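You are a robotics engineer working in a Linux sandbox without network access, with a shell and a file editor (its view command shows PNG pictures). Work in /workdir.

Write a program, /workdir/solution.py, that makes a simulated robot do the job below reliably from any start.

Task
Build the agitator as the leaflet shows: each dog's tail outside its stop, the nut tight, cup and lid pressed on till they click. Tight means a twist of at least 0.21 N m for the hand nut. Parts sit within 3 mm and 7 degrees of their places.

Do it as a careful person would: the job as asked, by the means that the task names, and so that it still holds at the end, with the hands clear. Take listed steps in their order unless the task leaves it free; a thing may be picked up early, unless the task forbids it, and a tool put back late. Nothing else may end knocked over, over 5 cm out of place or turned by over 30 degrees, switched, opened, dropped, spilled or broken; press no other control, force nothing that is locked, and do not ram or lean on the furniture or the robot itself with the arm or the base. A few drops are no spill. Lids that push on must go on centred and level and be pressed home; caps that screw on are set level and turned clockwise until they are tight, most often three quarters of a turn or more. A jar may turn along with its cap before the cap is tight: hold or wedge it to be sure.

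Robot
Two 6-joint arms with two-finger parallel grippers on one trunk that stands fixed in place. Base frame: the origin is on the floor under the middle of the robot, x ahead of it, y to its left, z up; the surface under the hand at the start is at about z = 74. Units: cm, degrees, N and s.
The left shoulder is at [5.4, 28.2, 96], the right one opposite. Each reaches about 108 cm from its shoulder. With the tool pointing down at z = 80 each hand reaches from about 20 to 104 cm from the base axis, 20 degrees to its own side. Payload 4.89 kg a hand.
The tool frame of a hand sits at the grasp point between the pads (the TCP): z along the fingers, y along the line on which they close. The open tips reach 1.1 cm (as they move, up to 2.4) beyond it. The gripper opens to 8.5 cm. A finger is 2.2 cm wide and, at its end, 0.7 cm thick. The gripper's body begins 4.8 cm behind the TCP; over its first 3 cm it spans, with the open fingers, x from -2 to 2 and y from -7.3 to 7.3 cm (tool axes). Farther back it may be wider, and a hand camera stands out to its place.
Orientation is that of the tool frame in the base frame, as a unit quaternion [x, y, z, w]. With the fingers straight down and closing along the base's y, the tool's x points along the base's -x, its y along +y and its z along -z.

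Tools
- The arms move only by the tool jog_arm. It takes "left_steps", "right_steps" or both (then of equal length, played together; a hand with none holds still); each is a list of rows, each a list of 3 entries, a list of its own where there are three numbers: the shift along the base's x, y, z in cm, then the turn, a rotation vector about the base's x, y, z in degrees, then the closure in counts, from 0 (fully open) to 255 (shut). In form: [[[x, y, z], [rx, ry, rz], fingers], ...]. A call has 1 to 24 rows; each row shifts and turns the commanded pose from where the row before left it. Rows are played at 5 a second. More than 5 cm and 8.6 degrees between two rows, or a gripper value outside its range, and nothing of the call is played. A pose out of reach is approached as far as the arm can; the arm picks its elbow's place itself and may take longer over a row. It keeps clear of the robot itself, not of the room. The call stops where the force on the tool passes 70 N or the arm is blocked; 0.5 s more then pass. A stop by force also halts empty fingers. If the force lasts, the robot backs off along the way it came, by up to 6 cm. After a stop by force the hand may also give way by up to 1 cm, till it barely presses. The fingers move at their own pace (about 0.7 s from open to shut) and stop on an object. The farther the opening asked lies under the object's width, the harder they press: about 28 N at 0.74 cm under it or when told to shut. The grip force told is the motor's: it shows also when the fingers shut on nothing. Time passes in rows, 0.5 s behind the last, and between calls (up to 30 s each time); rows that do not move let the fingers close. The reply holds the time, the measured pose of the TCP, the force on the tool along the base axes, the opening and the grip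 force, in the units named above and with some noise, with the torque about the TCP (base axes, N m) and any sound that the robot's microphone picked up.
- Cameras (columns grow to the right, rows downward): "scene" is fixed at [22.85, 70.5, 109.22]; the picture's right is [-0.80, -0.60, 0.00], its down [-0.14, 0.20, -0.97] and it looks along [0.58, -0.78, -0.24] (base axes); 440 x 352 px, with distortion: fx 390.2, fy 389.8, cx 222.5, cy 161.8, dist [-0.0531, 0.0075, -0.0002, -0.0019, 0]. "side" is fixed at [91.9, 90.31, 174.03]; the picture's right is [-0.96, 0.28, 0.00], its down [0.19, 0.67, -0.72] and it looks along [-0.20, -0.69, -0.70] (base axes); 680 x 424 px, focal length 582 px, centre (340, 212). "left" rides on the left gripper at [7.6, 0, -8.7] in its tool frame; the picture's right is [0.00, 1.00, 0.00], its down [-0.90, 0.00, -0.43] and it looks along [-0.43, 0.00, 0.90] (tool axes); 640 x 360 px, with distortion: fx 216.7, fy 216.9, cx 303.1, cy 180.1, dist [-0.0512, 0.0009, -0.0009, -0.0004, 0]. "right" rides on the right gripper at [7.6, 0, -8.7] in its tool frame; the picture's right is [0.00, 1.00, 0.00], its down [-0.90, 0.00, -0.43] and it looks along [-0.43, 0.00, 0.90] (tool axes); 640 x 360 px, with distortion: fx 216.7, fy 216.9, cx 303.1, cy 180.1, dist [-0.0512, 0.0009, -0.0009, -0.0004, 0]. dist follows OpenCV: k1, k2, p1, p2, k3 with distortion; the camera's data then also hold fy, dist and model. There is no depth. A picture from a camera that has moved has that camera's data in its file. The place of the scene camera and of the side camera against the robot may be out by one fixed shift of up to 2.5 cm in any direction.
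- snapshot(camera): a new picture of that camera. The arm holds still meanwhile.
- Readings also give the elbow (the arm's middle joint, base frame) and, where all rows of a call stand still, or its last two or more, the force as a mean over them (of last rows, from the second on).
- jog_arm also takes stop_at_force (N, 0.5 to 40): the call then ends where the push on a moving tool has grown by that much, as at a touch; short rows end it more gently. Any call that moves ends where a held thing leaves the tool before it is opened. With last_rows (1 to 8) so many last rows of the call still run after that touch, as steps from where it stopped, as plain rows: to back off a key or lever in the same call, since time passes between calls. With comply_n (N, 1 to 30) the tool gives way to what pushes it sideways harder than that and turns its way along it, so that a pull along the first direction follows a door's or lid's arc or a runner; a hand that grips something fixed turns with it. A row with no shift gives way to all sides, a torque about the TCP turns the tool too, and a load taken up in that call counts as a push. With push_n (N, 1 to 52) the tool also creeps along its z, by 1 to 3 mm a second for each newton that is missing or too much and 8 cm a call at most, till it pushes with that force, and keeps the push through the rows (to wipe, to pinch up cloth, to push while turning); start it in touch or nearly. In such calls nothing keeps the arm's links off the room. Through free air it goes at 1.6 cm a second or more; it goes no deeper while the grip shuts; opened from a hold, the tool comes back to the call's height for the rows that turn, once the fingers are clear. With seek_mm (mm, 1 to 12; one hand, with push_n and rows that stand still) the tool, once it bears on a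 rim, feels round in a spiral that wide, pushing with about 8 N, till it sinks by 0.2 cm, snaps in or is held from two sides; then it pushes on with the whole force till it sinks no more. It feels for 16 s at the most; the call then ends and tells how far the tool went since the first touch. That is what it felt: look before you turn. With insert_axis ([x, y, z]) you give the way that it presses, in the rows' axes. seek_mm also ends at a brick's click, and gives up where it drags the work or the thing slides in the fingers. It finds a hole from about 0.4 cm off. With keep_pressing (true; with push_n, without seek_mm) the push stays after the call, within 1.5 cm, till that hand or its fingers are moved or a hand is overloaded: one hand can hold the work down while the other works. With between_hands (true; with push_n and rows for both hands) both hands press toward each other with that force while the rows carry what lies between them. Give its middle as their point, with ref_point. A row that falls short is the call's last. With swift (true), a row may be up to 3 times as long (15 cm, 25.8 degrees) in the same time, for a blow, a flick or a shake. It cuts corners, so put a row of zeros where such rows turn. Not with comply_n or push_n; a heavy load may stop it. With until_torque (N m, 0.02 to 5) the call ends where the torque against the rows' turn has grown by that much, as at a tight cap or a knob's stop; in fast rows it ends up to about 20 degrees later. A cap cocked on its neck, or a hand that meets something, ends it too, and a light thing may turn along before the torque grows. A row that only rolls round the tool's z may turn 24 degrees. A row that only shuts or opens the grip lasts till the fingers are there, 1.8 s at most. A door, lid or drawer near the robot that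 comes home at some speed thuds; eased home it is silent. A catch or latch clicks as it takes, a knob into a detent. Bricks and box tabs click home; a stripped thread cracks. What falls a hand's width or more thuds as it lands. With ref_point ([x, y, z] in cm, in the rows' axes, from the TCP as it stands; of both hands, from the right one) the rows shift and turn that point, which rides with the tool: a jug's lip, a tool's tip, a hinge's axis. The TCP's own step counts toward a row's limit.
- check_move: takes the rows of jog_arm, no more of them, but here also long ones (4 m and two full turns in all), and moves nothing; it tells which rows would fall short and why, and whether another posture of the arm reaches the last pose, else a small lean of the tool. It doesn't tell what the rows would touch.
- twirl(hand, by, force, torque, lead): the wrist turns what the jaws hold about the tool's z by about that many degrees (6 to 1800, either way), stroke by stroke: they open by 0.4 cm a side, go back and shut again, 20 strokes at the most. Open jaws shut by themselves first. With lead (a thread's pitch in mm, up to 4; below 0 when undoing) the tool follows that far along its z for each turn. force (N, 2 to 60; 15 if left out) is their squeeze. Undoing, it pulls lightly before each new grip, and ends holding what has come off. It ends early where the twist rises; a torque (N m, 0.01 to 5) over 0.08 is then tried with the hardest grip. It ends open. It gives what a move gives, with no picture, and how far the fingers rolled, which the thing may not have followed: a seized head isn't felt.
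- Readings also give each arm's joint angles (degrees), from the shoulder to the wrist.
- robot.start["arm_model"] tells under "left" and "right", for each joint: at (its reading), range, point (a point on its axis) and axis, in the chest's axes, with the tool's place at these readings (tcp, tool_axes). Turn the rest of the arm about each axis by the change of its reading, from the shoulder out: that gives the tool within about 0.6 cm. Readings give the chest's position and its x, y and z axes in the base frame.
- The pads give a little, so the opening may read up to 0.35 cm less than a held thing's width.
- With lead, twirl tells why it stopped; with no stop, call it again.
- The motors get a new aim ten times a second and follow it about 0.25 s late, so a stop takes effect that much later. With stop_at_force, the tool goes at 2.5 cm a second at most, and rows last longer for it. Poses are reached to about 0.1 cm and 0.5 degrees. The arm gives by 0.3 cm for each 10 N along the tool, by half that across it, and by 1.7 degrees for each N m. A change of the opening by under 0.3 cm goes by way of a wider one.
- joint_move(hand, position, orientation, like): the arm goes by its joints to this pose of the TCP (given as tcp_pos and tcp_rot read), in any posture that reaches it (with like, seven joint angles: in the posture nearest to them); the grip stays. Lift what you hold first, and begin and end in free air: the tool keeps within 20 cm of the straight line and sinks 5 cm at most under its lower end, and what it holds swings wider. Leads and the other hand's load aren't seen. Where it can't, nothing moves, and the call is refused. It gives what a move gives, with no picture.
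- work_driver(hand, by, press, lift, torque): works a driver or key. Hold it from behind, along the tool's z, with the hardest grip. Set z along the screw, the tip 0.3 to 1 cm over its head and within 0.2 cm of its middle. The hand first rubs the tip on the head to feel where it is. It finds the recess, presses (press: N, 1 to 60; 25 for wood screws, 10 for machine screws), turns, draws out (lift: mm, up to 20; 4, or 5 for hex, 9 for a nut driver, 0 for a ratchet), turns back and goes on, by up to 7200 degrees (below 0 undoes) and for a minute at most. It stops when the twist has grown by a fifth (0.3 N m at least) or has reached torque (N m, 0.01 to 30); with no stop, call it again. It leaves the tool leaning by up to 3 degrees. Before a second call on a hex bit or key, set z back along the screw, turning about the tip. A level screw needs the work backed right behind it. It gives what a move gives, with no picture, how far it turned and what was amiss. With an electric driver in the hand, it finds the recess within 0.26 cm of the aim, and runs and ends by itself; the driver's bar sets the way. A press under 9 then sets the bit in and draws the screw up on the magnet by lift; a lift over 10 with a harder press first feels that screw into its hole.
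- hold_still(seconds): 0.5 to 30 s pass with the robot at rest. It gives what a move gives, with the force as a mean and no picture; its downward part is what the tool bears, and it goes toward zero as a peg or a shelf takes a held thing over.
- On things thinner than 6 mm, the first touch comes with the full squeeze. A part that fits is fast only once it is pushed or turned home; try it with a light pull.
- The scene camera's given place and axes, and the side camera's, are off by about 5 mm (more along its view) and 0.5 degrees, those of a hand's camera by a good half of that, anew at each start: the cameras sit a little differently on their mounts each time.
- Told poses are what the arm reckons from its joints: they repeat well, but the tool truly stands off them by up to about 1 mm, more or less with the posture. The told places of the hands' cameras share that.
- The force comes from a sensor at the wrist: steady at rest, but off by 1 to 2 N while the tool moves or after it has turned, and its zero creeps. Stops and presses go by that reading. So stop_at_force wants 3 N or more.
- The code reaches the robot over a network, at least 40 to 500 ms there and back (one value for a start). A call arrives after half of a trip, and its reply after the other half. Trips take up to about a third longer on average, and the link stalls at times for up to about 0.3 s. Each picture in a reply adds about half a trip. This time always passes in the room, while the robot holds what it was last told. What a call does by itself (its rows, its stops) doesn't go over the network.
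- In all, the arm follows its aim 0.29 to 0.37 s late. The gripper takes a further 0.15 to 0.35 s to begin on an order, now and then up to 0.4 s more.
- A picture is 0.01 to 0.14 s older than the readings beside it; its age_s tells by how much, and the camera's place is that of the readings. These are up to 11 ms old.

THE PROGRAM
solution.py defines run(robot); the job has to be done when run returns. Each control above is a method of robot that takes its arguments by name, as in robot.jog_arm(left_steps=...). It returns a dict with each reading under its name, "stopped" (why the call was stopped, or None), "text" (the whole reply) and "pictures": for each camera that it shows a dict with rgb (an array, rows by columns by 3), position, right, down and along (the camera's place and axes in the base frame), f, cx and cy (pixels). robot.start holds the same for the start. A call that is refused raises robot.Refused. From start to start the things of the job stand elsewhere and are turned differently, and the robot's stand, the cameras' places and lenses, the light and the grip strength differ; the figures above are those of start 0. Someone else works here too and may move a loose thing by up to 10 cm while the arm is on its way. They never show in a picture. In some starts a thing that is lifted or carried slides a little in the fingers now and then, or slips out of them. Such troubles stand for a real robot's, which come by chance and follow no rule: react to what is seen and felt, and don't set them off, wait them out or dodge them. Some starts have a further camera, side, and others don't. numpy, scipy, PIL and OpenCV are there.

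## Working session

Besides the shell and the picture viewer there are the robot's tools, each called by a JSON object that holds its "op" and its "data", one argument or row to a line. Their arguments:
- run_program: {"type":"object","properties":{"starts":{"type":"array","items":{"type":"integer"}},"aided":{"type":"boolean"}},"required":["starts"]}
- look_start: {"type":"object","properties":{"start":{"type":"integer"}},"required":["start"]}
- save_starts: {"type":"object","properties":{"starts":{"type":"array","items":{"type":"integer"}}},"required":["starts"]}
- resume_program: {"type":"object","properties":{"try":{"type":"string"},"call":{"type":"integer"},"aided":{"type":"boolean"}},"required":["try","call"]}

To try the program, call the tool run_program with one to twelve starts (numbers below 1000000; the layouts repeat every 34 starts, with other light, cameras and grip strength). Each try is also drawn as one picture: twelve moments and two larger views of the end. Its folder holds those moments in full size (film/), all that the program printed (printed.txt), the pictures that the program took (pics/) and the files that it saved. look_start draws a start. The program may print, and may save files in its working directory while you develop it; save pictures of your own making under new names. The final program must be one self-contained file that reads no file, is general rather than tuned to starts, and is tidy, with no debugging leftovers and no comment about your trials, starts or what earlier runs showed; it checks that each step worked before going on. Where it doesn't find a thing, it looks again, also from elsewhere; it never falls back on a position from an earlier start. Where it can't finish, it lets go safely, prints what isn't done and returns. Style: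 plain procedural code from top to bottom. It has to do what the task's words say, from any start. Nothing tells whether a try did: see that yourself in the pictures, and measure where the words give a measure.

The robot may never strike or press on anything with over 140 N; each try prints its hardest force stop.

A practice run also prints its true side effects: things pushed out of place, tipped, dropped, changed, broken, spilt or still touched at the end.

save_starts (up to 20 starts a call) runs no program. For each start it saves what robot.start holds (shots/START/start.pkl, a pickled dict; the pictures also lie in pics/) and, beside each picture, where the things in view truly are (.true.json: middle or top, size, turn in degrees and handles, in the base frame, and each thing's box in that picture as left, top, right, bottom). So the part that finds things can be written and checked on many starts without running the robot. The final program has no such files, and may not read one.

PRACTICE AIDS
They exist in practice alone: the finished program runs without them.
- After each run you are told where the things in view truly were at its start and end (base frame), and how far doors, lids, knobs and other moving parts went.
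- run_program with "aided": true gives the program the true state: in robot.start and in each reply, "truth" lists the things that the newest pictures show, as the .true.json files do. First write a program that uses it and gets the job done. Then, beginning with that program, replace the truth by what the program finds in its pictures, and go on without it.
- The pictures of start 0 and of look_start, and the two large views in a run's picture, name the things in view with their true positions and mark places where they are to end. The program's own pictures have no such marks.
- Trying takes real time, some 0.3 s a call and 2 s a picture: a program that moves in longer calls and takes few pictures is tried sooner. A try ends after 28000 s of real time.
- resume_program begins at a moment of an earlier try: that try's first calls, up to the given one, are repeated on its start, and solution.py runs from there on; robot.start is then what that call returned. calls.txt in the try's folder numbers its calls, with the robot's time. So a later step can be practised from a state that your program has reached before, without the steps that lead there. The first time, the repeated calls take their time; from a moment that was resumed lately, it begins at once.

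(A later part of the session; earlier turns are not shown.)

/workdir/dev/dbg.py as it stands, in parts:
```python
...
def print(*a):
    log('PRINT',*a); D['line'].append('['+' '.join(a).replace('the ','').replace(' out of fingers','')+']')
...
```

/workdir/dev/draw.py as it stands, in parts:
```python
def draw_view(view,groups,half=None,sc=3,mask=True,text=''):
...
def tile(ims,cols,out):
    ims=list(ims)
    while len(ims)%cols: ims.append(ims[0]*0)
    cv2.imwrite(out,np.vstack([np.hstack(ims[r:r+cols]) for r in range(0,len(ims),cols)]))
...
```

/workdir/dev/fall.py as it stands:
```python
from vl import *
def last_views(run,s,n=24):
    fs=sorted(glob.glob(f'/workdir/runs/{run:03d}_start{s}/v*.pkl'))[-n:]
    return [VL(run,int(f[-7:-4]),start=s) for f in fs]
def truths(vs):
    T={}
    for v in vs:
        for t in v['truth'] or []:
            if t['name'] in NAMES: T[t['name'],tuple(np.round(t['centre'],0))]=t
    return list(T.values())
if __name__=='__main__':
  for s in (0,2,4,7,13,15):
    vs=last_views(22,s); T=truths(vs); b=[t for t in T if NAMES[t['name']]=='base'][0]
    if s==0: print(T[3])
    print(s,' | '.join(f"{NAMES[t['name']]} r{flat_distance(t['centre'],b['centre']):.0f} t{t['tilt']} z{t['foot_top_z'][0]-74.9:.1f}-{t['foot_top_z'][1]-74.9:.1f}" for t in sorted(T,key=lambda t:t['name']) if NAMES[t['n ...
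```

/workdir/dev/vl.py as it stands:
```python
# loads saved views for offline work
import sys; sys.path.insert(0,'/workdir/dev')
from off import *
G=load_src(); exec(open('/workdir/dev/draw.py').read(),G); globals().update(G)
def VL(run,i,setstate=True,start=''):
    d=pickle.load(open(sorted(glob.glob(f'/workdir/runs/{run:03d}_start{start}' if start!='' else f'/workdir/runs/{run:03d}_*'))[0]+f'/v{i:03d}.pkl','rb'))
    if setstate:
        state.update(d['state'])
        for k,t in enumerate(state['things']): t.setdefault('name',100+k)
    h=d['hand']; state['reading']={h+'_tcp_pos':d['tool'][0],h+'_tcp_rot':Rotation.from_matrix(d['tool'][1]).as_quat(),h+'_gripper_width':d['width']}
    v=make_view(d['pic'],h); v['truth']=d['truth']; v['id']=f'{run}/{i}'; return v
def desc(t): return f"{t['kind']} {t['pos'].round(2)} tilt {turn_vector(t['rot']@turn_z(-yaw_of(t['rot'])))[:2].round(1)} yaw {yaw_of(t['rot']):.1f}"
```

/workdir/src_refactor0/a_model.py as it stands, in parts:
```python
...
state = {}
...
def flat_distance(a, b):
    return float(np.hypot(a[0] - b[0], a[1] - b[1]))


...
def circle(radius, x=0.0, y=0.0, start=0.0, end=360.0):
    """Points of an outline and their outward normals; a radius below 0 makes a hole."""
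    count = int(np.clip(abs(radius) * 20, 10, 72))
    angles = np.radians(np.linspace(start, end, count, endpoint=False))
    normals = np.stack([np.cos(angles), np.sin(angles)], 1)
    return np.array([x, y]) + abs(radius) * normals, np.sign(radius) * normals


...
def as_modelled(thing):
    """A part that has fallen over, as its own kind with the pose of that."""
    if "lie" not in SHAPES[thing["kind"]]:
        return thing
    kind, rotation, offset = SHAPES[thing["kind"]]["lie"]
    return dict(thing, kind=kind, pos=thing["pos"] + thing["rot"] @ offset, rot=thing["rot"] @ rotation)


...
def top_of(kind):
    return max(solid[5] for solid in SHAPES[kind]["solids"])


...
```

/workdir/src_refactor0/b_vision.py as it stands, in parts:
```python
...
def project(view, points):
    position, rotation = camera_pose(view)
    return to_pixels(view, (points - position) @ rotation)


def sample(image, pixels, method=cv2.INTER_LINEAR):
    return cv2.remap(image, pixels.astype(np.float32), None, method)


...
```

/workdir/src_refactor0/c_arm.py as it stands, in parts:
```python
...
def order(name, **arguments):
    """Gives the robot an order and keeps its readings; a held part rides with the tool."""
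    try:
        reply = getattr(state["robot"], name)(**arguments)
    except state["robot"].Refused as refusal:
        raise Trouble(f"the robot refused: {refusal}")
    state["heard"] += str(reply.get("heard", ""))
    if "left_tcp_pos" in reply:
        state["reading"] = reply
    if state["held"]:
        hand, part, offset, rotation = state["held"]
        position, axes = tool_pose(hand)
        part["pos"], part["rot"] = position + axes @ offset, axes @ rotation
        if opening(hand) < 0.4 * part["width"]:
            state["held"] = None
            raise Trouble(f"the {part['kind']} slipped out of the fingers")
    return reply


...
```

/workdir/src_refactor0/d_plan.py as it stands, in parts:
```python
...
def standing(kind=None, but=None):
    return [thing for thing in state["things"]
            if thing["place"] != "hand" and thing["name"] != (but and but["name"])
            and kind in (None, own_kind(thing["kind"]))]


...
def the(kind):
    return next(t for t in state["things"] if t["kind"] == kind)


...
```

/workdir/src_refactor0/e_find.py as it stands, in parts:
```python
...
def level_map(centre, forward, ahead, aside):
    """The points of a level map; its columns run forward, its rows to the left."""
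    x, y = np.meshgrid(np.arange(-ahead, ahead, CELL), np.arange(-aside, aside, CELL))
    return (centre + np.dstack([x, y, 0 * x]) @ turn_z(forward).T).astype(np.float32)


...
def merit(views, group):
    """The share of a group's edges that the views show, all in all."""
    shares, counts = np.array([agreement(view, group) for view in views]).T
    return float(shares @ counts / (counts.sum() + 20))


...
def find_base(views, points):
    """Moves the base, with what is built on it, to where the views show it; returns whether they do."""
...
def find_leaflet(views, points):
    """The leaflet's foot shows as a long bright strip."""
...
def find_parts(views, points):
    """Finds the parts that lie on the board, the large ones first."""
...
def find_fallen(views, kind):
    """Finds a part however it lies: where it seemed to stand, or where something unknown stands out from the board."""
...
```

```bash
cd /workdir/dev; cat > t40.py <<'E'
from fall import *
import time
_id=G['identify']; C=[]
def ident(views,p,kinds,slack):
    m=_id(views,p,kinds,slack); C.append((dict(p),m)); return m
G['identify']=ident
for s in eval(sys.argv[1]):
    vs=last_views(22,s)[-12:]; T=truths(vs)
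    state['things']=[dict(the('base'))]
    points = level_map(state["middle"], state["forward"], 35, 65)
    find_base(vs,points); state["things"].append(find_leaflet(vs, points)); find_parts(vs,points)
    print(s,'found',[t['kind'] for t in state['things']])
    for kind in ('auger','cup','lid','disc','nut'):
        C.clear(); t0=time.time(); find_fallen(vs,kind)
        tt=[t for t in T if NAMES[t['name']]==kind][-1]
        got=standing(kind)
        txt='none'
        if got:
            p=as_modelled(got[0]); mid=p['pos']+p['rot'][:,2]*top_of(kind)/2
            txt=f"{got[0]['kind']} m{merit(vs,got):.2f} err {(mid-tt['centre']).round(1)} tilt {np.degrees(np.arccos(p['rot'][2,2])):.0f}"
        print('  ',kind,'true tilt',tt['tilt'],'->',txt,f'{time.time()-t0:.0f}s',' '.join(f"{p['kind'][0]}{m:.2f}@{flat_distance(p['pos'],tt['centre']):.0f}" for p,m in C),flush=True)
    ims=[draw_view(v,[[t] for t in state['things'] if t['kind'] not in('leaflet','base')],sc=1,mask=False) for v in vs]
    tile(ims,3,f'/tmp/f{s}.png')
E
(OMP_NUM_THREADS=1 python t40.py 0,2,4 > /tmp/a.txt 2>&1 &  OMP_NUM_THREADS=1 python t40.py 7,13,15 > /tmp/b.txt 2>&1; wait); cat /tmp/a.txt /tmp/b.txt
```

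```text
0 found ['base', 'leaflet', 'disc', 'cam', 'ring', 'rest', 'nut', 'dog']
   auger true tilt 91 -> lying auger m0.49 err [ 0.3 -0.1 -0.1] tilt 90 14s l0.52@0 u0.23@37 l0.26@33 l0.19@20 a0.14@55 a0.20@2 l0.36@57
   cup true tilt 90 -> lying cup m0.61 err [ 0.1  0.  -0. ] tilt 90 13s l0.23@26 l0.23@41 l0.15@60 l0.24@30 l0.19@2 l0.65@0 l0.65@0
   lid true tilt 176 -> upturned lid m0.68 err [ 0. -0. -0.] tilt 175 4s u0.60@0 u0.22@20 u0.23@13 u0.22@15 l0.27@49 u0.25@29 u0.14@22
   disc true tilt 0 -> upturned disc m0.58 err [-0.2  0.1  0.1] tilt 180 5s u0.74@0 u0.20@17 u0.74@0 u0.23@23 u0.25@20 u0.22@7 u0.74@0 u0.74@0
   nut true tilt 180 -> upturned nut m0.61 err [-0.   0.1  0.1] tilt 180 6s u0.58@0 u0.58@0 l0.41@41 u0.11@45 l0.15@19 l0.35@16 u0.58@0 l0.26@37
2 found ['base', 'leaflet', 'lid', 'disc', 'cam', 'ring', 'nut', 'lying dog', 'lying dog', 'lying dog', 'dog']
   auger true tilt 76 -> none 16s l0.23@24 l0.23@21 l0.19@50 l0.29@32 l0.33@0 l0.33@0 l0.35@53
   cup true tilt 90 -> lying cup m0.64 err [ 0. -0.  0.] tilt 90 15s l0.68@0 l0.25@27 c0.25@29 l0.30@21 l0.17@59 l0.68@0 l0.13@11
   lid true tilt 0 -> lid m0.68 err [-0. -0.  0.] tilt 0 5s l0.70@0 l0.70@0 l0.22@21 l0.10@52 l0.26@43 l0.18@21 l0.70@0 u0.28@45
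   disc true tilt 0 -> disc m0.68 err [0.1 0.1 0.1] tilt 0 5s d0.76@0 u0.17@21 u0.19@14 d0.76@0 u0.13@44 u0.23@19 d0.76@0 d0.71@0
   nut true tilt 2 -> lying nut m0.49 err [27.1 13.4  0.7] tilt 90 7s u0.45@19 l0.47@30 l0.29@5 l0.27@22 l0.27@4 u0.20@4 n0.44@19 l0.25@31
4 found ['base', 'leaflet', 'disc', 'cam', 'ring', 'rest', 'lying dog', 'lying dog', 'lying dog', 'dog']
   auger true tilt 180 -> upturned auger m0.60 err [-0.1 -0.  -0. ] tilt 180 16s l0.23@43 l0.26@57 l0.29@46 l0.28@46 u0.20@60 u0.64@0 u0.64@0
   cup true tilt 90 -> lying cup m0.65 err [ 0.  -0.  -0.1] tilt 90 14s l0.20@61 l0.69@0 l0.20@26 l0.25@22 l0.12@43 l0.69@0 l0.23@29
   lid true tilt 179 -> upturned lid m0.63 err [ 0.   0.  -0.1] tilt 180 5s u0.23@14 u0.63@0 u0.23@17 l0.20@25 l0.28@64 u0.11@25 u0.12@11
   disc true tilt 0 -> disc m0.71 err [-0.1  0.  -0.1] tilt 0 6s d0.75@0 u0.18@20 u0.64@0 u0.18@17 u0.22@11 d0.32@39 d0.75@0 d0.34@33
   nut true tilt 174 -> none 8s u0.21@3 l0.26@8 l0.19@6 l0.32@4 l0.31@5 n0.11@36 l0.12@31
7 found ['base', 'leaflet', 'auger', 'disc', 'cam', 'ring', 'rest', 'lying dog', 'dog', 'dog', 'lying dog']
   auger true tilt 1 -> auger m0.78 err [ 0.   0.1 -0.1] tilt 0 19s a0.81@0 l0.29@25 a0.19@18 l0.26@23 a0.81@0 l0.22@44 a0.81@0 l0.35@46
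   cup true tilt 90 -> lying cup m0.67 err [-0.  -0.  -0.1] tilt 90 15s l0.28@21 l0.18@31 l0.25@2 l0.09@70 l0.15@54 l0.72@0 u0.23@12
   lid true tilt 180 -> upturned lid m0.69 err [-0.  -0.1 -0.1] tilt 180 5s u0.70@0 u0.25@23 u0.22@28 l0.20@34 u0.17@37 u0.70@0 u0.21@22
   disc true tilt 173 -> upturned disc m0.63 err [-0.   0.1 -0.1] tilt 180 6s u0.74@0 u0.20@29 u0.19@20 d0.25@18 d0.26@25 u0.74@0 u0.74@0 u0.74@0
   nut true tilt 180 -> none 7s l0.31@8 l0.27@10 u0.25@9 l0.38@1 l0.24@12 l0.24@59 l0.23@66
13 found ['base', 'leaflet', 'cup', 'lid', 'disc', 'ring', 'rest', 'nut', 'lying dog', 'dog', 'dog', 'dog']
   auger true tilt 75 -> none 15s l0.23@33 l0.21@29 l0.19@56 l0.25@2 l0.22@40 l0.26@2 l0.19@35
   cup true tilt 7 -> cup m0.45 err [ 0.1 -0.5 -0.6] tilt 0 15s c0.45@1 c0.25@2 l0.25@17 l0.21@20 l0.30@37 l0.15@48 c0.45@0 u0.27@41
   lid true tilt 13 -> lid m0.66 err [ 0.1 -0.  -0.2] tilt 12 4s l0.58@0 l0.58@0 l0.32@32 u0.24@13 l0.25@10 u0.18@39 l0.58@0 l0.30@32
   disc true tilt 9 -> disc m0.71 err [0.1 0.  0. ] tilt 8 5s d0.63@0 u0.26@17 d0.32@16 u0.20@18 u0.19@7 u0.29@7 d0.63@0 u0.43@28
   nut true tilt 0 -> nut m0.64 err [ 0.1  0.  -0. ] tilt 0 8s n0.61@0 l0.35@27 u0.23@8 n0.29@20 n0.17@7 l0.26@13 n0.61@0 u0.35@26
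15 found ['base', 'leaflet', 'cup', 'disc', 'cam', 'ring', 'rest', 'dog', 'lying dog', 'lying dog']
   auger true tilt 88 -> lying auger m0.56 err [ 0.  -0.2 -0. ] tilt 88 16s l0.21@44 a0.22@30 l0.27@34 l0.48@0 l0.35@55 l0.48@0 l0.24@2
   cup true tilt 0 -> cup m0.65 err [ 0.   0.1 -0. ] tilt 0 16s c0.67@0 u0.20@27 l0.23@9 u0.26@24 u0.23@1 l0.16@45 c0.67@0 l0.20@59
   lid true tilt 44 -> none 4s u0.26@1 u0.24@17 l0.27@45 l0.27@18 u0.15@44 u0.09@27 u0.10@18
   disc true tilt 18 -> disc m0.63 err [ 0.1 -0.1  0.1] tilt 16 5s d0.55@0 u0.34@28 u0.26@17 u0.22@12 d0.27@5 d0.55@0 d0.55@0 u0.34@28
   nut true tilt 0 -> lying nut m0.47 err [  9.1 -42.4   0.6] tilt 90 6s n0.26@7 l0.30@10 l0.25@10 l0.47@43 u0.16@33 l0.27@35 l0.28@33
```

```bash
cd /workdir/runs; grep -h "PRINT" 019_*/log.txt 020_*/log.txt 022_*/log.txt 023_*/log.txt 024_*/log.txt 025_*/log.txt | sed 's/.*PRINT//' | sort | uniq -c | sort -rn; grep -l "slipped" 019_*/log.txt 020_*/log.txt 023_*/log.txt 024_*/log.txt 025_*/log.txt 022_*/log.txt| tr '\n' ' '; grep "slipped" 019_*/log.txt 020_*/log.txt 022_*/log.txt 023_*/log.txt 024_*/log.txt 025_*/log.txt | sed 's/log.txt//; s/PRINT//; s/slipped out of the fingers//'
```

```text
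     33  The agitator is built.
     15  dog: no dog is to be seen on the board
     14  dog: the dog slipped out of the fingers
     12  dog: the dog does not go on
     10  cup: no cup is to be seen on the board
      9  dog: the dog is not where it was
      8  dog: the dog is out of reach
      7  dog: a dog is not where it was
      7  cam: the fingers met something over the cam
      6  nut: no nut is to be seen on the board
      6  auger: no auger is to be seen on the board
      4  dog: the fingers did not get the dog
      4  dog: the dog does not show in its seat
      4  cam: the cam slipped out of the fingers
      4  Not done: dog, disc, nut, cup, lid
      3  disc: the disc slipped out of the fingers
      3  auger: the auger slipped out of the fingers
      3  auger: the auger is not where it was
      2  the lying dog is out of reach
      2  ring: the ring is not where it was
      2  nut: the nut is not where it was
      2  dog the dog is not where it was
      2  cup: the base is not where it was
      2  Not done: dog, dog, disc, nut, cup, lid
      2  Not done: cup, lid
      1  | 0:ring S0@4 t-0.22 l20/6 x1 -0.06 m0.58 | 57:auger l25/8 x1 -0.02 m0.66 | 77:cam r20/8 S1@89 r20/7 x1 -0.02 m0.39 | 136:dog r20p/24 S1@146 r20p/23 x1 -0.14 m0.21 | 195:dog r25/42 x1 -0.18 m0.35 | 220:dog r20/33R l20p/24 x4 -0.12 m0.27 | 271:dog r20p/26 x5 +0.57 m0.55 | 313:disc l20/6 x1 +0.06 m0.40 | 335:nut l15/6 x1 +0.11 m0.37 t+0.06 grip 39.8 strokes 27 0.40,0.40,0.40 | 499:cup r20/7 x1 -0.01 m0.59 | 523:lid r25/9 x1 -0.00 m0.55 t+0.32 | end 552 1067s ['thud', 'snap', 'snap']
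      1  | 0:ring S0@4 t-0.19 l15/6 x1 +0.05 m0.51 | 55:auger l30/12 x1 +0.00 m0.68 | 77:cam l25/11 x1 -0.05 m0.46 | 97:dog r30p/31 x1 -0.07 m0.27 | 122:dog r30p/31 x4 -0.14 m0.37 | 157:dog r0/27R l20p/23 x6 -0.16 m0.46 | 212:dog r25p/57 x2 -0.05 m0.51 | 239:disc l20/6 x1 +0.01 m0.44 | 261:nut l15/5 x3 -0.02 m0.40 t+0.08 grip 32.6 strokes 27 0.40,0.40,0.40 | 435:cup r30/12 x1 -0.05 m0.58 | 455:lid r30/13 x1 +0.05 m0.55 t+0.30 | end 486 983s ['snap', 'snap']
      1  | 0:ring S0@4 t-0.16 l40/24 x1 +5.21 m0.33 | 58:auger l25/8 x1 -0.07 m0.69 | 80:cam l20/8 x1 -0.07 m0.41 | 101:dog r30p/29 x2 -0.09 m0.58 | 127:dog r30p/31 x6 -0.05 m0.58 | 171:dog l35/40 x1 -0.08 m0.53 | 198:dog r0/31R l20p/28 x1 -0.07 m0.49 crook2.6 | 235:disc l20/6 x1 -0.00 m0.45 | 258:nut l20/6 x1 +0.18 m0.36 t-0.01 grip 26.5 strokes 50 0.04,0.09,0.08,0.04,0.06,0.03,-0.01,0.01,0.04,0.01,0.06,0.00,0.04,0.09,-0.02,0.07,0.04,0.03,0.03,0.04,0.06,0.08,0.06,0.40,0.40,0.40 | 544:cup r30/12 x1 -0.07 m0.74 | 566:lid r30/12 x1 +0.07 m0.65 t+0.22 [The agitator is built.] | end 599 1091s ['snap', 'snap']
      1  | 0:ring S0@4 t-0.16 l40/24 [ring: ring slipped] S1@46 l40/24 x1 -0.53 m0.54 | 92:auger l25/8 x1 -0.07 m0.78 | 114:cam r20/7 x1 -0.02 m0.49 | 135:dog r20p/24 x1 -0.21 m0.57 | 154:dog r30/44 [dog: dog slipped] S1@164 ODD{('dog',(89.2,-11.7,75.2)):90} r-20p/32 x1 -0.14 m0.51 | 210:dog r10/33R [dog: stopped in row 3 (right hand): force on tool passed its limit at 74 N (readings are from after stop); commanded pose is now measured one] S1@213 ODD{('dog',(89.2,-11.7,75.2)):90} r10/33R l20p/24 x2 -0.09 m0.55 | 279:dog [dog: dog is out of reach] S1@280 ODD{('dog',(89.2,-11.7,75.2)):90} [dog: dog is out of reach] S2@306 ODD{('dog',(89.2,-11.7,75.2)):90} [dog: dog is out of reach] S3@333 ODD{('dog',(89.2,-11.7,75.2)):90}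 [dog: dog is out of reach] S4@360 ODD{('dog',(89.2,-11.7,75.2)):90} [dog: dog is out of reach] S5@387 ODD{('dog',(89.2,-11.7,75.2)):90} [dog: dog is out of reach] S6@414 ODD{('dog',(89.2,-11.7,75.2)):90} [dog: dog is out of reach] [Not done: dog, disc, nut, cup, lid] | end 442 1003s ['thud']
      1  | 0:ring S0@4 t-0.13 l40/24 x1 -0.55 m0.60 | 59:auger l20/6 x1 -0.02 m0.78 | 79:cam l10/4 x1 -0.02 m0.52 | 100:dog r30p/42 x6 -0.16 m0.54 | 148:dog r5/24R l15p/20 x2 -0.13 m0.58 | 191:dog r-30p/34 x1 +0.09 m0.64 | 213:dog r0/28R l5p/24 x1 -0.13 m0.61 crook2.7 | 250:disc l10/3 x1 -0.06 m0.58 | 270:nut l5/2 x1 +0.15 m0.46 t+0.04 grip 37.2 strokes 27 0.40,0.40,0.40 | 432:cup r30/12 x1 -0.07 m0.66 | 453:lid r30/16 x1 +0.09 m0.54 t+0.26 [The agitator is built.] | end 486 961s ['snap', 'snap']
      1  | 0:ring S0@4 t-0.12 l10/3 x1 +0.10 m0.56 | 57:auger l20/6 x1 +0.40 m0.59 | 78:cam r10/4 x1 -0.02 m0.47 | 98:dog r5p/18 x1 -0.18 m0.47 | 118:dog r5p/21 x1 -0.16 m0.36 | 138:dog r10p/23 x1 -0.05 m0.37 | 161:dog r20p/26 x1 -0.09 m0.39 | 183:disc l10/3 x4 -0.00 m0.37 | 219:nut l20/6 x1 +0.08 m0.36 t+0.02 grip 40.1 strokes 27 0.40,0.40,0.40 | 372:cup r10/3 S1@382 m0.13 S2@409 m0.09 S3@436 m0.12 S4@463 m0.10 S5@490 m0.09 S6@517 m0.10 | end 545 1050s ['thud']
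      1  | 0:ring S0@4 t-0.11 l40/24 [ring: ring is not where it was] S1@40 l40/25 x1 -0.41 m0.52 | 86:auger l20/6 x1 -0.02 m0.78 | 107:cam r5/3 [cam: cam slipped] S1@116 r5/3 [cam: cam slipped] S2@150 r5/3 x2 -0.03 m0.58 | 198:dog l5p/17 x1 -0.07 m0.54 | 220:dog r-10p/26 x1 -0.16 m0.65 | 245:dog [dog: no dog is to be seen on board] S1@246 r5p/33 [dog: dog does not go on] S2@361 m0.03! m0.07! r10p/42 x1 -0.11 m0.57 | 414:dog [dog: no dog is to be seen on board] S1@415 r10/45 x1 +0.52 m0.15! m0.24! [dog: dog does not show in its seat] S2@469 m0.26! [dog: no dog is to be seen on board] S3@498 m0.24! [dog: no dog is to be seen on board] S4@527 [dog: dog is out of reach] S5@554 m0.22! [dog: no dog is to be seen on board] S6@583 m0.23! [dog: no dog is to be seen on board] [Not done: dog, disc, nut, cup, lid] | end 613 1192s []
      1  | 0:ring S0@4 t-0.11 l40/24 [ring: ring is not where it was] S1@40 l40/24 x6 -0.53 m0.47 | 104:auger l20/6 x1 -0.03 m0.76 | 128:cam r10/4 x1 -0.06 m0.55 | 149:dog r5p/19 x1 -0.11 m0.59 | 170:dog r5p/19 x1 -0.16 m0.61 | 191:dog r10p/23 x1 +0.65 m0.32 | 212:dog r20p/26 x1 -0.07 m0.50 crook1.7 | 239:disc l10/3 [disc: disc slipped] S1@250 l10/3 x1 -0.11 m0.60 | 296:nut l15/6 x1 +0.05 m0.39 t+0.05 grip 40.1 strokes 27 0.40,0.40,0.40 | 441:cup r10/3 x1 -0.02 m0.80 | 461:lid r15/5 x1 -0.05 m0.60 t+0.26 [The agitator is built.] | end 491 925s ['snap', 'snap']
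      1  | 0:ring S0@4 t-0.10 l40/24 x1 -0.56 m0.58 | 57:auger l30/12 x1 -0.01 m0.76 | 77:cam r10/4 [cam: cam slipped] S1@89 r10/4 x1 -0.07 m0.37 | 136:dog r5p/19 x1 -0.10 m0.52 | 159:dog r20p/24 x1 -0.12 m0.57 | 182:dog r20p/25 x4 +0.72 m0.61 | 227:dog r-10p/28 x1 -0.23 m0.60 crook2.4 | 254:disc l20/6 x1 +0.03 m0.62 | 277:nut l15/6 x1 +0.10 m0.44 t+0.05 grip 28.8 strokes 27 0.40,0.40,0.35 | 433:cup r10/3 x1 -0.07 m0.72 | 452:lid r10/4 x1 -0.02 m0.51 t+0.24 [The agitator is built.] | end 485 988s ['snap', 'snap']
      1  | 0:ring S0@4 t-0.09 r40/26 x1 -0.53 m0.43 | 55:auger r35/17 x1 +0.08 m0.70 | 80:cam r5/3 x1 -0.09 m0.40 | 103:dog r5p/19 x1 -0.25 m0.57 | 126:dog r5p/19 x4 -0.14 m0.45 | 158:dog r10p/19 x4 -0.17 m0.43 | 195:dog r15p/32 x1 -0.12 m0.46 crook3.8 | 218:disc r5/2 x1 -0.03 m0.57 | 239:nut l30/13 x3 +0.36 m0.39 t+0.04 grip 20.7 strokes 27 0.40,0.40,0.40 | 409:cup r5/2 x1 -0.13 m0.74 | 432:lid r5/3 x1 +0.00 m0.48 t+0.25 [The agitator is built.] | end 463 847s ['snap', 'snap']
      1  | 0:ring S0@4 t-0.09 l30/13 x1 +0.09 m0.54 | 57:auger l30/17 x1 +0.03 m0.72 | 80:cam r15/5 x1 -0.01 m0.34 | 101:dog r15p/21 x1 -0.14 m0.32 | 125:dog r20p/23 x1 -0.21 m0.33 | 145:dog r20/34 x1 -0.07 m0.29 | 166:dog r15p/40 x1 -0.12 m0.29 | 187:disc r20/6 x1 +0.02 m0.46 | 207:nut l30/12 x1 +0.09 m0.26 t+0.04 grip 25.1 strokes 27 0.40,0.40,0.32 | 377:cup r20/6 x1 -0.07 m0.62 | 398:lid r20/6 x1 -0.07 m0.56 t+0.23 | end 427 825s ['thud', 'snap', 'snap']
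      1  | 0:ring S0@4 t-0.09 l20/6 x1 +0.15 m0.52 | 55:auger l25/8 x1 -0.07 m0.66 | 77:cam l20/8 x1 -0.08 m0.30 | 97:dog r30p/29 x9 +0.02 m0.25 S1@153 m0.24 m0.24 m0.47 m0.22 r30p/31 S2@190 m0.27 | 216:dog r20p/37 S1@227 r30/47 x3 +0.39 m0.42 S2@283 m0.29 | 309:dog r0/24R l15p/20 S1@399 l15p/20 S2@511 l15p/20 S3@611 l15p/20 S4@647 r30p/31 S5@676 l20p/22 S6@707 l20p/27 | end 737 1306s ['thud', 'thud', 'thud']
      1  | 0:ring S0@4 t-0.08 l40/24 x1 -0.45 m0.53 | 57:auger l20/6 x1 -0.07 m0.79 | 79:cam r0/3 x2 +0.26 m0.49 | 103:dog r5p/19 x1 -0.15 m0.52 | 123:dog r5p/20 x1 -0.16 m0.56 | 146:dog r10p/20 x2 -0.08 m0.56 | 175:dog r15p/25 x1 -0.04 m0.53 crook3.5 | 197:disc l15/5 [disc: disc slipped] S1@209 r10/3 x1 +0.09 m0.57 | 256:nut l15/5 [nut: nut slipped] S1@267 l15/5 x2 +0.15 m0.42 t+0.07 grip 34.8 strokes 27 0.40,0.40,0.40 | 448:cup r0/1 [cup: cup does not go on] S1@517 [cup: base is not where it was] S2@546 m0.05! [cup: no cup is to be seen on board] S3@575 m0.05! [cup: no cup is to be seen on board] S4@604 m0.06! [cup: no cup is to be seen on board] S5@633 m0.05! [cup: no cup is to be seen on board] S6@662 [cup: base is not where it was] [Not done: cup, lid] | end 692 1361s ['thud', 'snap', 'pop']
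      1  | 0:ring S0@4 t-0.07 r20/6 x1 +0.00 m0.55 | 54:auger l35/24 x1 +0.00 m0.53 | 76:cam r20/8 x1 -0.04 m0.29 | 98:dog r15p/22 x1 -0.12 m0.28 | 121:dog r20p/27 x1 -0.13 m0.51 | 142:dog r-20p/30 x1 -0.17 m0.63 | 161:dog r20p/39 x1 -0.02 m0.38 | 184:disc l35/18 x1 +0.05 m0.48 | 206:nut l30/18 x1 +0.13 m0.33 t+0.07 grip 23.8 strokes 27 0.40,0.40,0.40 | 372:cup r20/6 x1 -0.03 m0.66 | 391:lid r25/9 x1 +0.23 m0.60 t+0.24 | end 421 766s ['snap', 'snap']
      1  | 0:ring S0@4 t-0.07 l40/25 x1 -0.54 m0.55 | 55:auger l30/12 [auger: auger is not where it was] S1@60 l35/17 x1 -0.02 m0.75 | 107:cam r20/8 x1 -0.03 m0.58 | 128:dog r10p/26 [dog: dog slipped] S1@139 r15p/21 [dog: dog slipped] S2@177 ODD{('dog',(77.0,-15.8,75.2)):90} m0.12! m0.14! m0.16! m0.19! r20p/27 x2 -0.06 m0.67 | 230:dog r10p/28 [dog: dog slipped] S1@242 ODD{('dog',(77.0,-15.8,75.2)):90} r15p/23 [dog: fingers did not get dog] S2@277 ODD{('dog',(77.0,-15.8,75.2)):90} m0.14! m0.13! m0.13! r15p/23 x1 -0.17 m0.61 | 326:dog r20p/38 [dog: fingers did not get dog] S1@334 ODD{('dog',(76.5,-15.8,75.2)):90} m0.15! m0.17! r20/39R r20p/26 x2 -0.11 m0.68 | 403:dog [dog: no dog is to be seen on board] S1@404 ODD{('dog',(76.5,-15.8,75.2)):90} m0.10! [dog: no dog is to be seen on board] S2@433 ODD{('dog',(76.5,-15.8,75.2)):90} r0/39R [dog: dog is not where it was] S3@462 ODD{('dog',(76.5,-15.8,75.2)):90} r0/38R [dog: fingers did not get dog] S4@496 ODD{('dog',(76.5,-15.8,75.2)):90} m0.10! [dog: no dog is to be seen on board] S5@525 ODD{('dog',(76.5,-15.8,75.2)):90} r0/39R [dog: fingers did not get dog] S6@560 ODD{('dog',(76.5,-15.8,75.2)):90} r0/38R [dog: dog is not where it was] [Not done: dog, disc, nut, cup, lid] | end 592 1289s ['thud']
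      1  | 0:ring S0@4 t-0.04 l40/24 x1 -0.40 m0.58 | 57:auger l20/6 x1 -0.09 m0.81 | 79:cam r10/5 x1 -0.06 m0.51 | 103:dog r5p/20 [dog: dog is not where it was] S1@108 r5p/20 x1 -0.18 m0.57 | 157:dog r-20p/25 x1 -0.15 m0.50 | 176:dog r20p/25 x14 -0.17 m0.58 | 246:dog r10/33 x6 -0.13 m0.58 crook3.8 | 290:disc l15/5 x1 +0.04 m0.61 | 313:nut l10/3 x1 +0.06 m0.47 t+0.04 grip 26.9 strokes 27 0.40,0.36,0.27 | 473:cup r15/5 x1 -0.07 m0.77 | 492:lid r15/5 x1 -0.03 m0.62 t+0.20 [The agitator is built.] | end 522 1140s ['snap', 'snap']
      1  | 0:ring S0@4 t-0.02 r40/24 x1 -0.56 m0.56 | 55:auger l30/15 x1 -0.02 m0.73 | 77:cam r15/5 x1 +0.01 m0.54 | 103:dog r15p/24 x2 -0.15 m0.58 | 128:dog r-20p/26 x1 -0.16 m0.55 | 152:dog r25/34 [dog: dog is not where it was] S1@155 r25/34 x1 -0.11 m0.66 | 202:dog r20p/33 x1 -0.11 m0.57 crook1.9 | 229:disc l25/12 x1 +0.05 m0.58 | 255:nut l25/11 x9 +0.18 m0.44 t+0.06 grip 42.8 strokes 27 0.40,0.40,0.40 | 446:cup r20/6 x1 -0.09 m0.83 | 465:lid r20/6 x1 -0.02 m0.67 t+0.24 [The agitator is built.] | end 495 962s ['snap', 'snap']
      1  | 0:ring S0@4 t-0.02 r30/12 x1 -0.08 m0.55 | 55:auger r35/17 x1 +0.06 m0.56 | 78:cam r5/3 x1 -0.06 m0.43 | 98:dog r5p/19 x1 -0.18 m0.30 | 120:dog r5p/19 x2 -0.13 m0.16 S1@147 r5p/18 S2@253 m0.27 | 279:dog r5p/18 S1@365 r5p/18 S2@462 r5p/18 S3@571 r5p/18 S4@678 r5p/18 S5@786 r5p/18 S6@905 r5p/18 | end 1012 1581s []
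      1  | 0:ring S0@4 t+0.10 l40/24 x4 -0.53 m0.55 | 64:auger l-20/6 x1 +0.09 m0.62 | 85:cam l0/0 x1 -0.07 m0.44 | 107:dog l5p/19 x1 -0.05 m0.47 | 128:dog l5p/20 x1 -0.19 m0.54 | 151:dog l5p/20 x1 -0.26 m0.50 | 174:dog l5p/21 x2 -0.03 m0.54 crook3.8 | 204:disc l0/0 x1 -0.08 m0.48 | 227:nut l0/0 x1 +0.08 m0.17! m0.20! [nut: nut does not show in its seat] S1@249 ODD{('nut',(44.8,56.2,76.3)):172} m0.22! [nut: no nut is to be seen on board] S2@276 ODD{('nut',(44.8,56.2,76.3)):172} m0.24! [nut: no nut is to be seen on board] S3@304 ODD{('nut',(44.8,56.2,76.3)):172} m0.21! [nut: no nut is to be seen on board] S4@332 ODD{('nut',(44.8,56.2,76.3)):172} m0.22! [nut: no nut is to be seen on board] S5@360 ODD{('nut',(44.8,56.2,76.3)):172} m0.23! [nut: no nut is to be seen on board] S6@388 ODD{('nut',(44.8,56.2,76.3)):172} m0.22! [nut: no nut is to be seen on board] [Not done: nut, cup, lid] | end 416 785s ['thud']
      1  | 0:ring S0@4 t+0.10 l0/1 x1 -0.02 m0.57 | 55:auger l-20/6 S1@65 l-20/6 x2 +0.10 m0.61 | 116:cam l0/0 S1@123 l0/0 S2@153 l0/0 S3@184 l0/0 S4@214 l0/0 S5@244 l0/0 S6@275 l0/0 | end 306 625s ['thud']
      1  the dog slipped out of the fingers
      1  ring: the ring slipped out of the fingers
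      1  nut: the nut slipped out of the fingers
      1  nut: the nut does not show in its seat
      1  dog: the lying dog slipped out of the fingers
      1  dog: stopped in row 3 (right hand): the force on the tool passed its limit at 74 N (the readings are from after the stop); the commanded pose is now the measured one
      1  dog: no camera gets over the spot
      1  dog the dog slipped out of the fingers
      1  cup: the cup slipped out of the fingers
      1  cup: the cup does not go on
      1  cup the cup is not where it was
      1  cam: the cam is not where it was
      1  Not done: nut, cup, lid
      1  Not done: cam, dog, dog, dog, dog, disc, nut, cup, lid
      1  Not done: auger, cam
019_start1/log.txt 019_start14/log.txt 019_start18/log.txt 019_start32/log.txt 020_start1/log.txt 020_start10/log.txt 020_start11/log.txt 020_start14/log.txt 020_start2/log.txt 020_start9/log.txt 024_start112/log.txt 024_start116/log.txt 024_start119/log.txt 024_start121/log.txt 024_start123/log.txt 025_start10/log.txt 025_start13/log.txt 025_start2/log.txt 025_start7/log.txt 022_start13/log.txt 019_start1/:[ 88  179.3]  cam: the cam 
019_start1/:[145  292.4]  dog: the dog 
019_start14/:[381  697.4]  cup: the cup 
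019_start18/:[189  332.1]  dog: the dog 
019_start18/:[226  405.8]  dog: the dog 
019_start18/:[646 1094.7]  dog: the dog 
019_start32/:[ 64  117.6]  auger: the auger 
020_start1/:[ 45  106.0]  ring: the ring 
020_start1/:[163  335.6]  dog: the dog 
020_start1/:[442 1003.4]  | 0:ring S0@4 t-0.16 l40/24 [ring: ring slipped] S1@46 l40/24 x1 -0.53 m0.54 | 92:auger l25/8 x1 -0.07 m0.78 | 114:cam r20/7 x1 -0.02 m0.49 | 135:dog r20p/24 x1 -0.21 m0.57 | 154:dog r30/44 [dog: dog slipped] S1@164 ODD{('dog',(89.2,-11.7,75.2)):90} r-20p/32 x1 -0.14 m0.51 | 210:dog r10/33R [dog: stopped in row 3 (right hand): force on tool passed its limit at 74 N (readings are from after stop); commanded pose is now measured one] S1@213 ODD{('dog',(89.2,-11.7,75.2)):90} r10/33R l20p/24 x2 -0.09 m0.55 | 279:dog [dog: dog is out of reach] S1@280 ODD{('dog',(89.2,-11.7,75.2)):90} [dog: dog is out of reach] S2@306 ODD{('dog',(89.2,-11.7,75.2)):90} [dog: dog is out of reach] S3@333 ODD{('dog',(89.2,-11.7,75.2)):90} [dog: dog is out of reach] S4@360 ODD{('dog',(89.2,-11.7,75.2)):90} [dog: dog is out of reach] S5@387 ODD{('dog',(89.2,-11.7,75.2)):90} [dog: dog is out of reach] S6@414 ODD{('dog',(89.2,-11.7,75.2)):90} [dog: dog is out of reach] [Not done: dog, disc, nut, cup, lid] | end 442 1003s ['thud']
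020_start10/:[ 88  192.2]  cam: the cam 
020_start10/:[485  988.0]  | 0:ring S0@4 t-0.10 l40/24 x1 -0.56 m0.58 | 57:auger l30/12 x1 -0.01 m0.76 | 77:cam r10/4 [cam: cam slipped] S1@89 r10/4 x1 -0.07 m0.37 | 136:dog r5p/19 x1 -0.10 m0.52 | 159:dog r20p/24 x1 -0.12 m0.57 | 182:dog r20p/25 x4 +0.72 m0.61 | 227:dog r-10p/28 x1 -0.23 m0.60 crook2.4 | 254:disc l20/6 x1 +0.03 m0.62 | 277:nut l15/6 x1 +0.10 m0.44 t+0.05 grip 28.8 strokes 27 0.40,0.40,0.35 | 433:cup r10/3 x1 -0.07 m0.72 | 452:lid r10/4 x1 -0.02 m0.51 t+0.24 [The agitator is built.] | end 485 988s ['snap', 'snap']
020_start11/:[115  229.4]  cam: the cam 
020_start11/:[149  305.1]  cam: the cam 
020_start11/:[613 1192.0]  | 0:ring S0@4 t-0.11 l40/24 [ring: ring is not where it was] S1@40 l40/25 x1 -0.41 m0.52 | 86:auger l20/6 x1 -0.02 m0.78 | 107:cam r5/3 [cam: cam slipped] S1@116 r5/3 [cam: cam slipped] S2@150 r5/3 x2 -0.03 m0.58 | 198:dog l5p/17 x1 -0.07 m0.54 | 220:dog r-10p/26 x1 -0.16 m0.65 | 245:dog [dog: no dog is to be seen on board] S1@246 r5p/33 [dog: dog does not go on] S2@361 m0.03! m0.07! r10p/42 x1 -0.11 m0.57 | 414:dog [dog: no dog is to be seen on board] S1@415 r10/45 x1 +0.52 m0.15! m0.24! [dog: dog does not show in its seat] S2@469 m0.26! [dog: no dog is to be seen on board] S3@498 m0.24! [dog: no dog is to be seen on board] S4@527 [dog: dog is out of reach] S5@554 m0.22! [dog: no dog is to be seen on board] S6@583 m0.23! [dog: no dog is to be seen on board] [Not done: dog, disc, nut, cup, lid] | end 613 1192s []
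020_start14/:[249  445.2]  disc: the disc 
020_start14/:[491  925.4]  | 0:ring S0@4 t-0.11 l40/24 [ring: ring is not where it was] S1@40 l40/24 x6 -0.53 m0.47 | 104:auger l20/6 x1 -0.03 m0.76 | 128:cam r10/4 x1 -0.06 m0.55 | 149:dog r5p/19 x1 -0.11 m0.59 | 170:dog r5p/19 x1 -0.16 m0.61 | 191:dog r10p/23 x1 +0.65 m0.32 | 212:dog r20p/26 x1 -0.07 m0.50 crook1.7 | 239:disc l10/3 [disc: disc slipped] S1@250 l10/3 x1 -0.11 m0.60 | 296:nut l15/6 x1 +0.05 m0.39 t+0.05 grip 40.1 strokes 27 0.40,0.40,0.40 | 441:cup r10/3 x1 -0.02 m0.80 | 461:lid r15/5 x1 -0.05 m0.60 t+0.26 [The agitator is built.] | end 491 925s ['snap', 'snap']
020_start2/:[208  377.4]  disc: the disc 
020_start2/:[266  486.4]  nut: the nut 
020_start2/:[692 1361.4]  | 0:ring S0@4 t-0.08 l40/24 x1 -0.45 m0.53 | 57:auger l20/6 x1 -0.07 m0.79 | 79:cam r0/3 x2 +0.26 m0.49 | 103:dog r5p/19 x1 -0.15 m0.52 | 123:dog r5p/20 x1 -0.16 m0.56 | 146:dog r10p/20 x2 -0.08 m0.56 | 175:dog r15p/25 x1 -0.04 m0.53 crook3.5 | 197:disc l15/5 [disc: disc slipped] S1@209 r10/3 x1 +0.09 m0.57 | 256:nut l15/5 [nut: nut slipped] S1@267 l15/5 x2 +0.15 m0.42 t+0.07 grip 34.8 strokes 27 0.40,0.40,0.40 | 448:cup r0/1 [cup: cup does not go on] S1@517 [cup: base is not where it was] S2@546 m0.05! [cup: no cup is to be seen on board] S3@575 m0.05! [cup: no cup is to be seen on board] S4@604 m0.06! [cup: no cup is to be seen on board] S5@633 m0.05! [cup: no cup is to be seen on board] S6@662 [cup: base is not where it was] [Not done: cup, lid] | end 692 1361s ['thud', 'snap', 'pop']
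020_start9/:[138  281.3]  dog: the dog 
020_start9/:[176  362.7]  dog: the dog 
020_start9/:[241  487.2]  dog: the dog 
020_start9/:[592 1288.6]  | 0:ring S0@4 t-0.07 l40/25 x1 -0.54 m0.55 | 55:auger l30/12 [auger: auger is not where it was] S1@60 l35/17 x1 -0.02 m0.75 | 107:cam r20/8 x1 -0.03 m0.58 | 128:dog r10p/26 [dog: dog slipped] S1@139 r15p/21 [dog: dog slipped] S2@177 ODD{('dog',(77.0,-15.8,75.2)):90} m0.12! m0.14! m0.16! m0.19! r20p/27 x2 -0.06 m0.67 | 230:dog r10p/28 [dog: dog slipped] S1@242 ODD{('dog',(77.0,-15.8,75.2)):90} r15p/23 [dog: fingers did not get dog] S2@277 ODD{('dog',(77.0,-15.8,75.2)):90} m0.14! m0.13! m0.13! r15p/23 x1 -0.17 m0.61 | 326:dog r20p/38 [dog: fingers did not get dog] S1@334 ODD{('dog',(76.5,-15.8,75.2)):90} m0.15! m0.17! r20/39R r20p/26 x2 -0.11 m0.68 | 403:dog [dog: no dog is to be seen on board] S1@404 ODD{('dog',(76.5,-15.8,75.2)):90} m0.10! [dog: no dog is to be seen on board] S2@433 ODD{('dog',(76.5,-15.8,75.2)):90} r0/39R [dog: dog is not where it was] S3@462 ODD{('dog',(76.5,-15.8,75.2)):90} r0/38R [dog: fingers did not get dog] S4@496 ODD{('dog',(76.5,-15.8,75.2)):90} m0.10! [dog: no dog is to be seen on board] S5@525 ODD{('dog',(76.5,-15.8,75.2)):90} r0/39R [dog: fingers did not get dog] S6@560 ODD{('dog',(76.5,-15.8,75.2)):90} r0/38R [dog: dog is not where it was] [Not done: dog, disc, nut, cup, lid] | end 592 1289s ['thud']
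022_start13/:[ 46  110.2]  dog the dog 
024_start112/:[225  435.3]  dog: the dog 
024_start116/:[131  273.5]  dog: the dog 
024_start116/:[253  510.0]  disc: the disc 
024_start119/:[141  359.5]  dog: the dog 
024_start121/:[118  282.3]  dog: the dog 
024_start121/:[319  742.0]  dog: the lying dog 
024_start123/:[167  308.6]  dog: the dog 
025_start10/:[163  364.1]  dog: the dog 
025_start13/:[185  453.6]  the dog 
025_start2/:[ 63  139.8]  auger: the auger 
025_start7/:[ 63  143.0]  auger: the auger 
```

```bash
cd /workdir/dev; cat > t41.py <<'E'
from fall import *
ims=[]
for s,kind in ((2,'nut'),(7,'nut'),(15,'nut'),(4,'nut'),(2,'auger'),(13,'auger')):
    vs=last_views(22,s)[-12:]; T=truths(vs); t=[t for t in T if NAMES[t['name']]==kind][-1]; c=np.array(t['centre'])
    good=sorted([v for v in vs if sample(v['free'],project(v,c[None])[None])[0,0]>.9],key=lambda v:np.linalg.norm(v['pos']-c))[:6]
    row=[]
    for v in good:
        half=40 if kind=='nut' else 60
        img=v['lens']['rgb'][:,:,::-1].astype(np.float32); p=project(v,c[None])[0]
        x0=int(np.clip(p[0]-half,0,640-2*half)); y0=int(np.clip(p[1]-half,0,360-2*half))
        img=img[y0:y0+2*half,x0:x0+2*half]; img=(255*np.clip(img/np.percentile(img,99.5),0,1)**.7).astype(np.uint8)
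        img=cv2.resize(img,(200,200),interpolation=cv2.INTER_CUBIC); cv2.circle(img,tuple(((p-[x0,y0])*100/half).astype(int)),2,(0,0,255),-1); row.append(img)
    ims+=row+[np.zeros((200,200,3),np.uint8)]*(6-len(row))
tile(ims,6,'/tmp/h.png')
E
python t41.py
```

```text
(no output)
```

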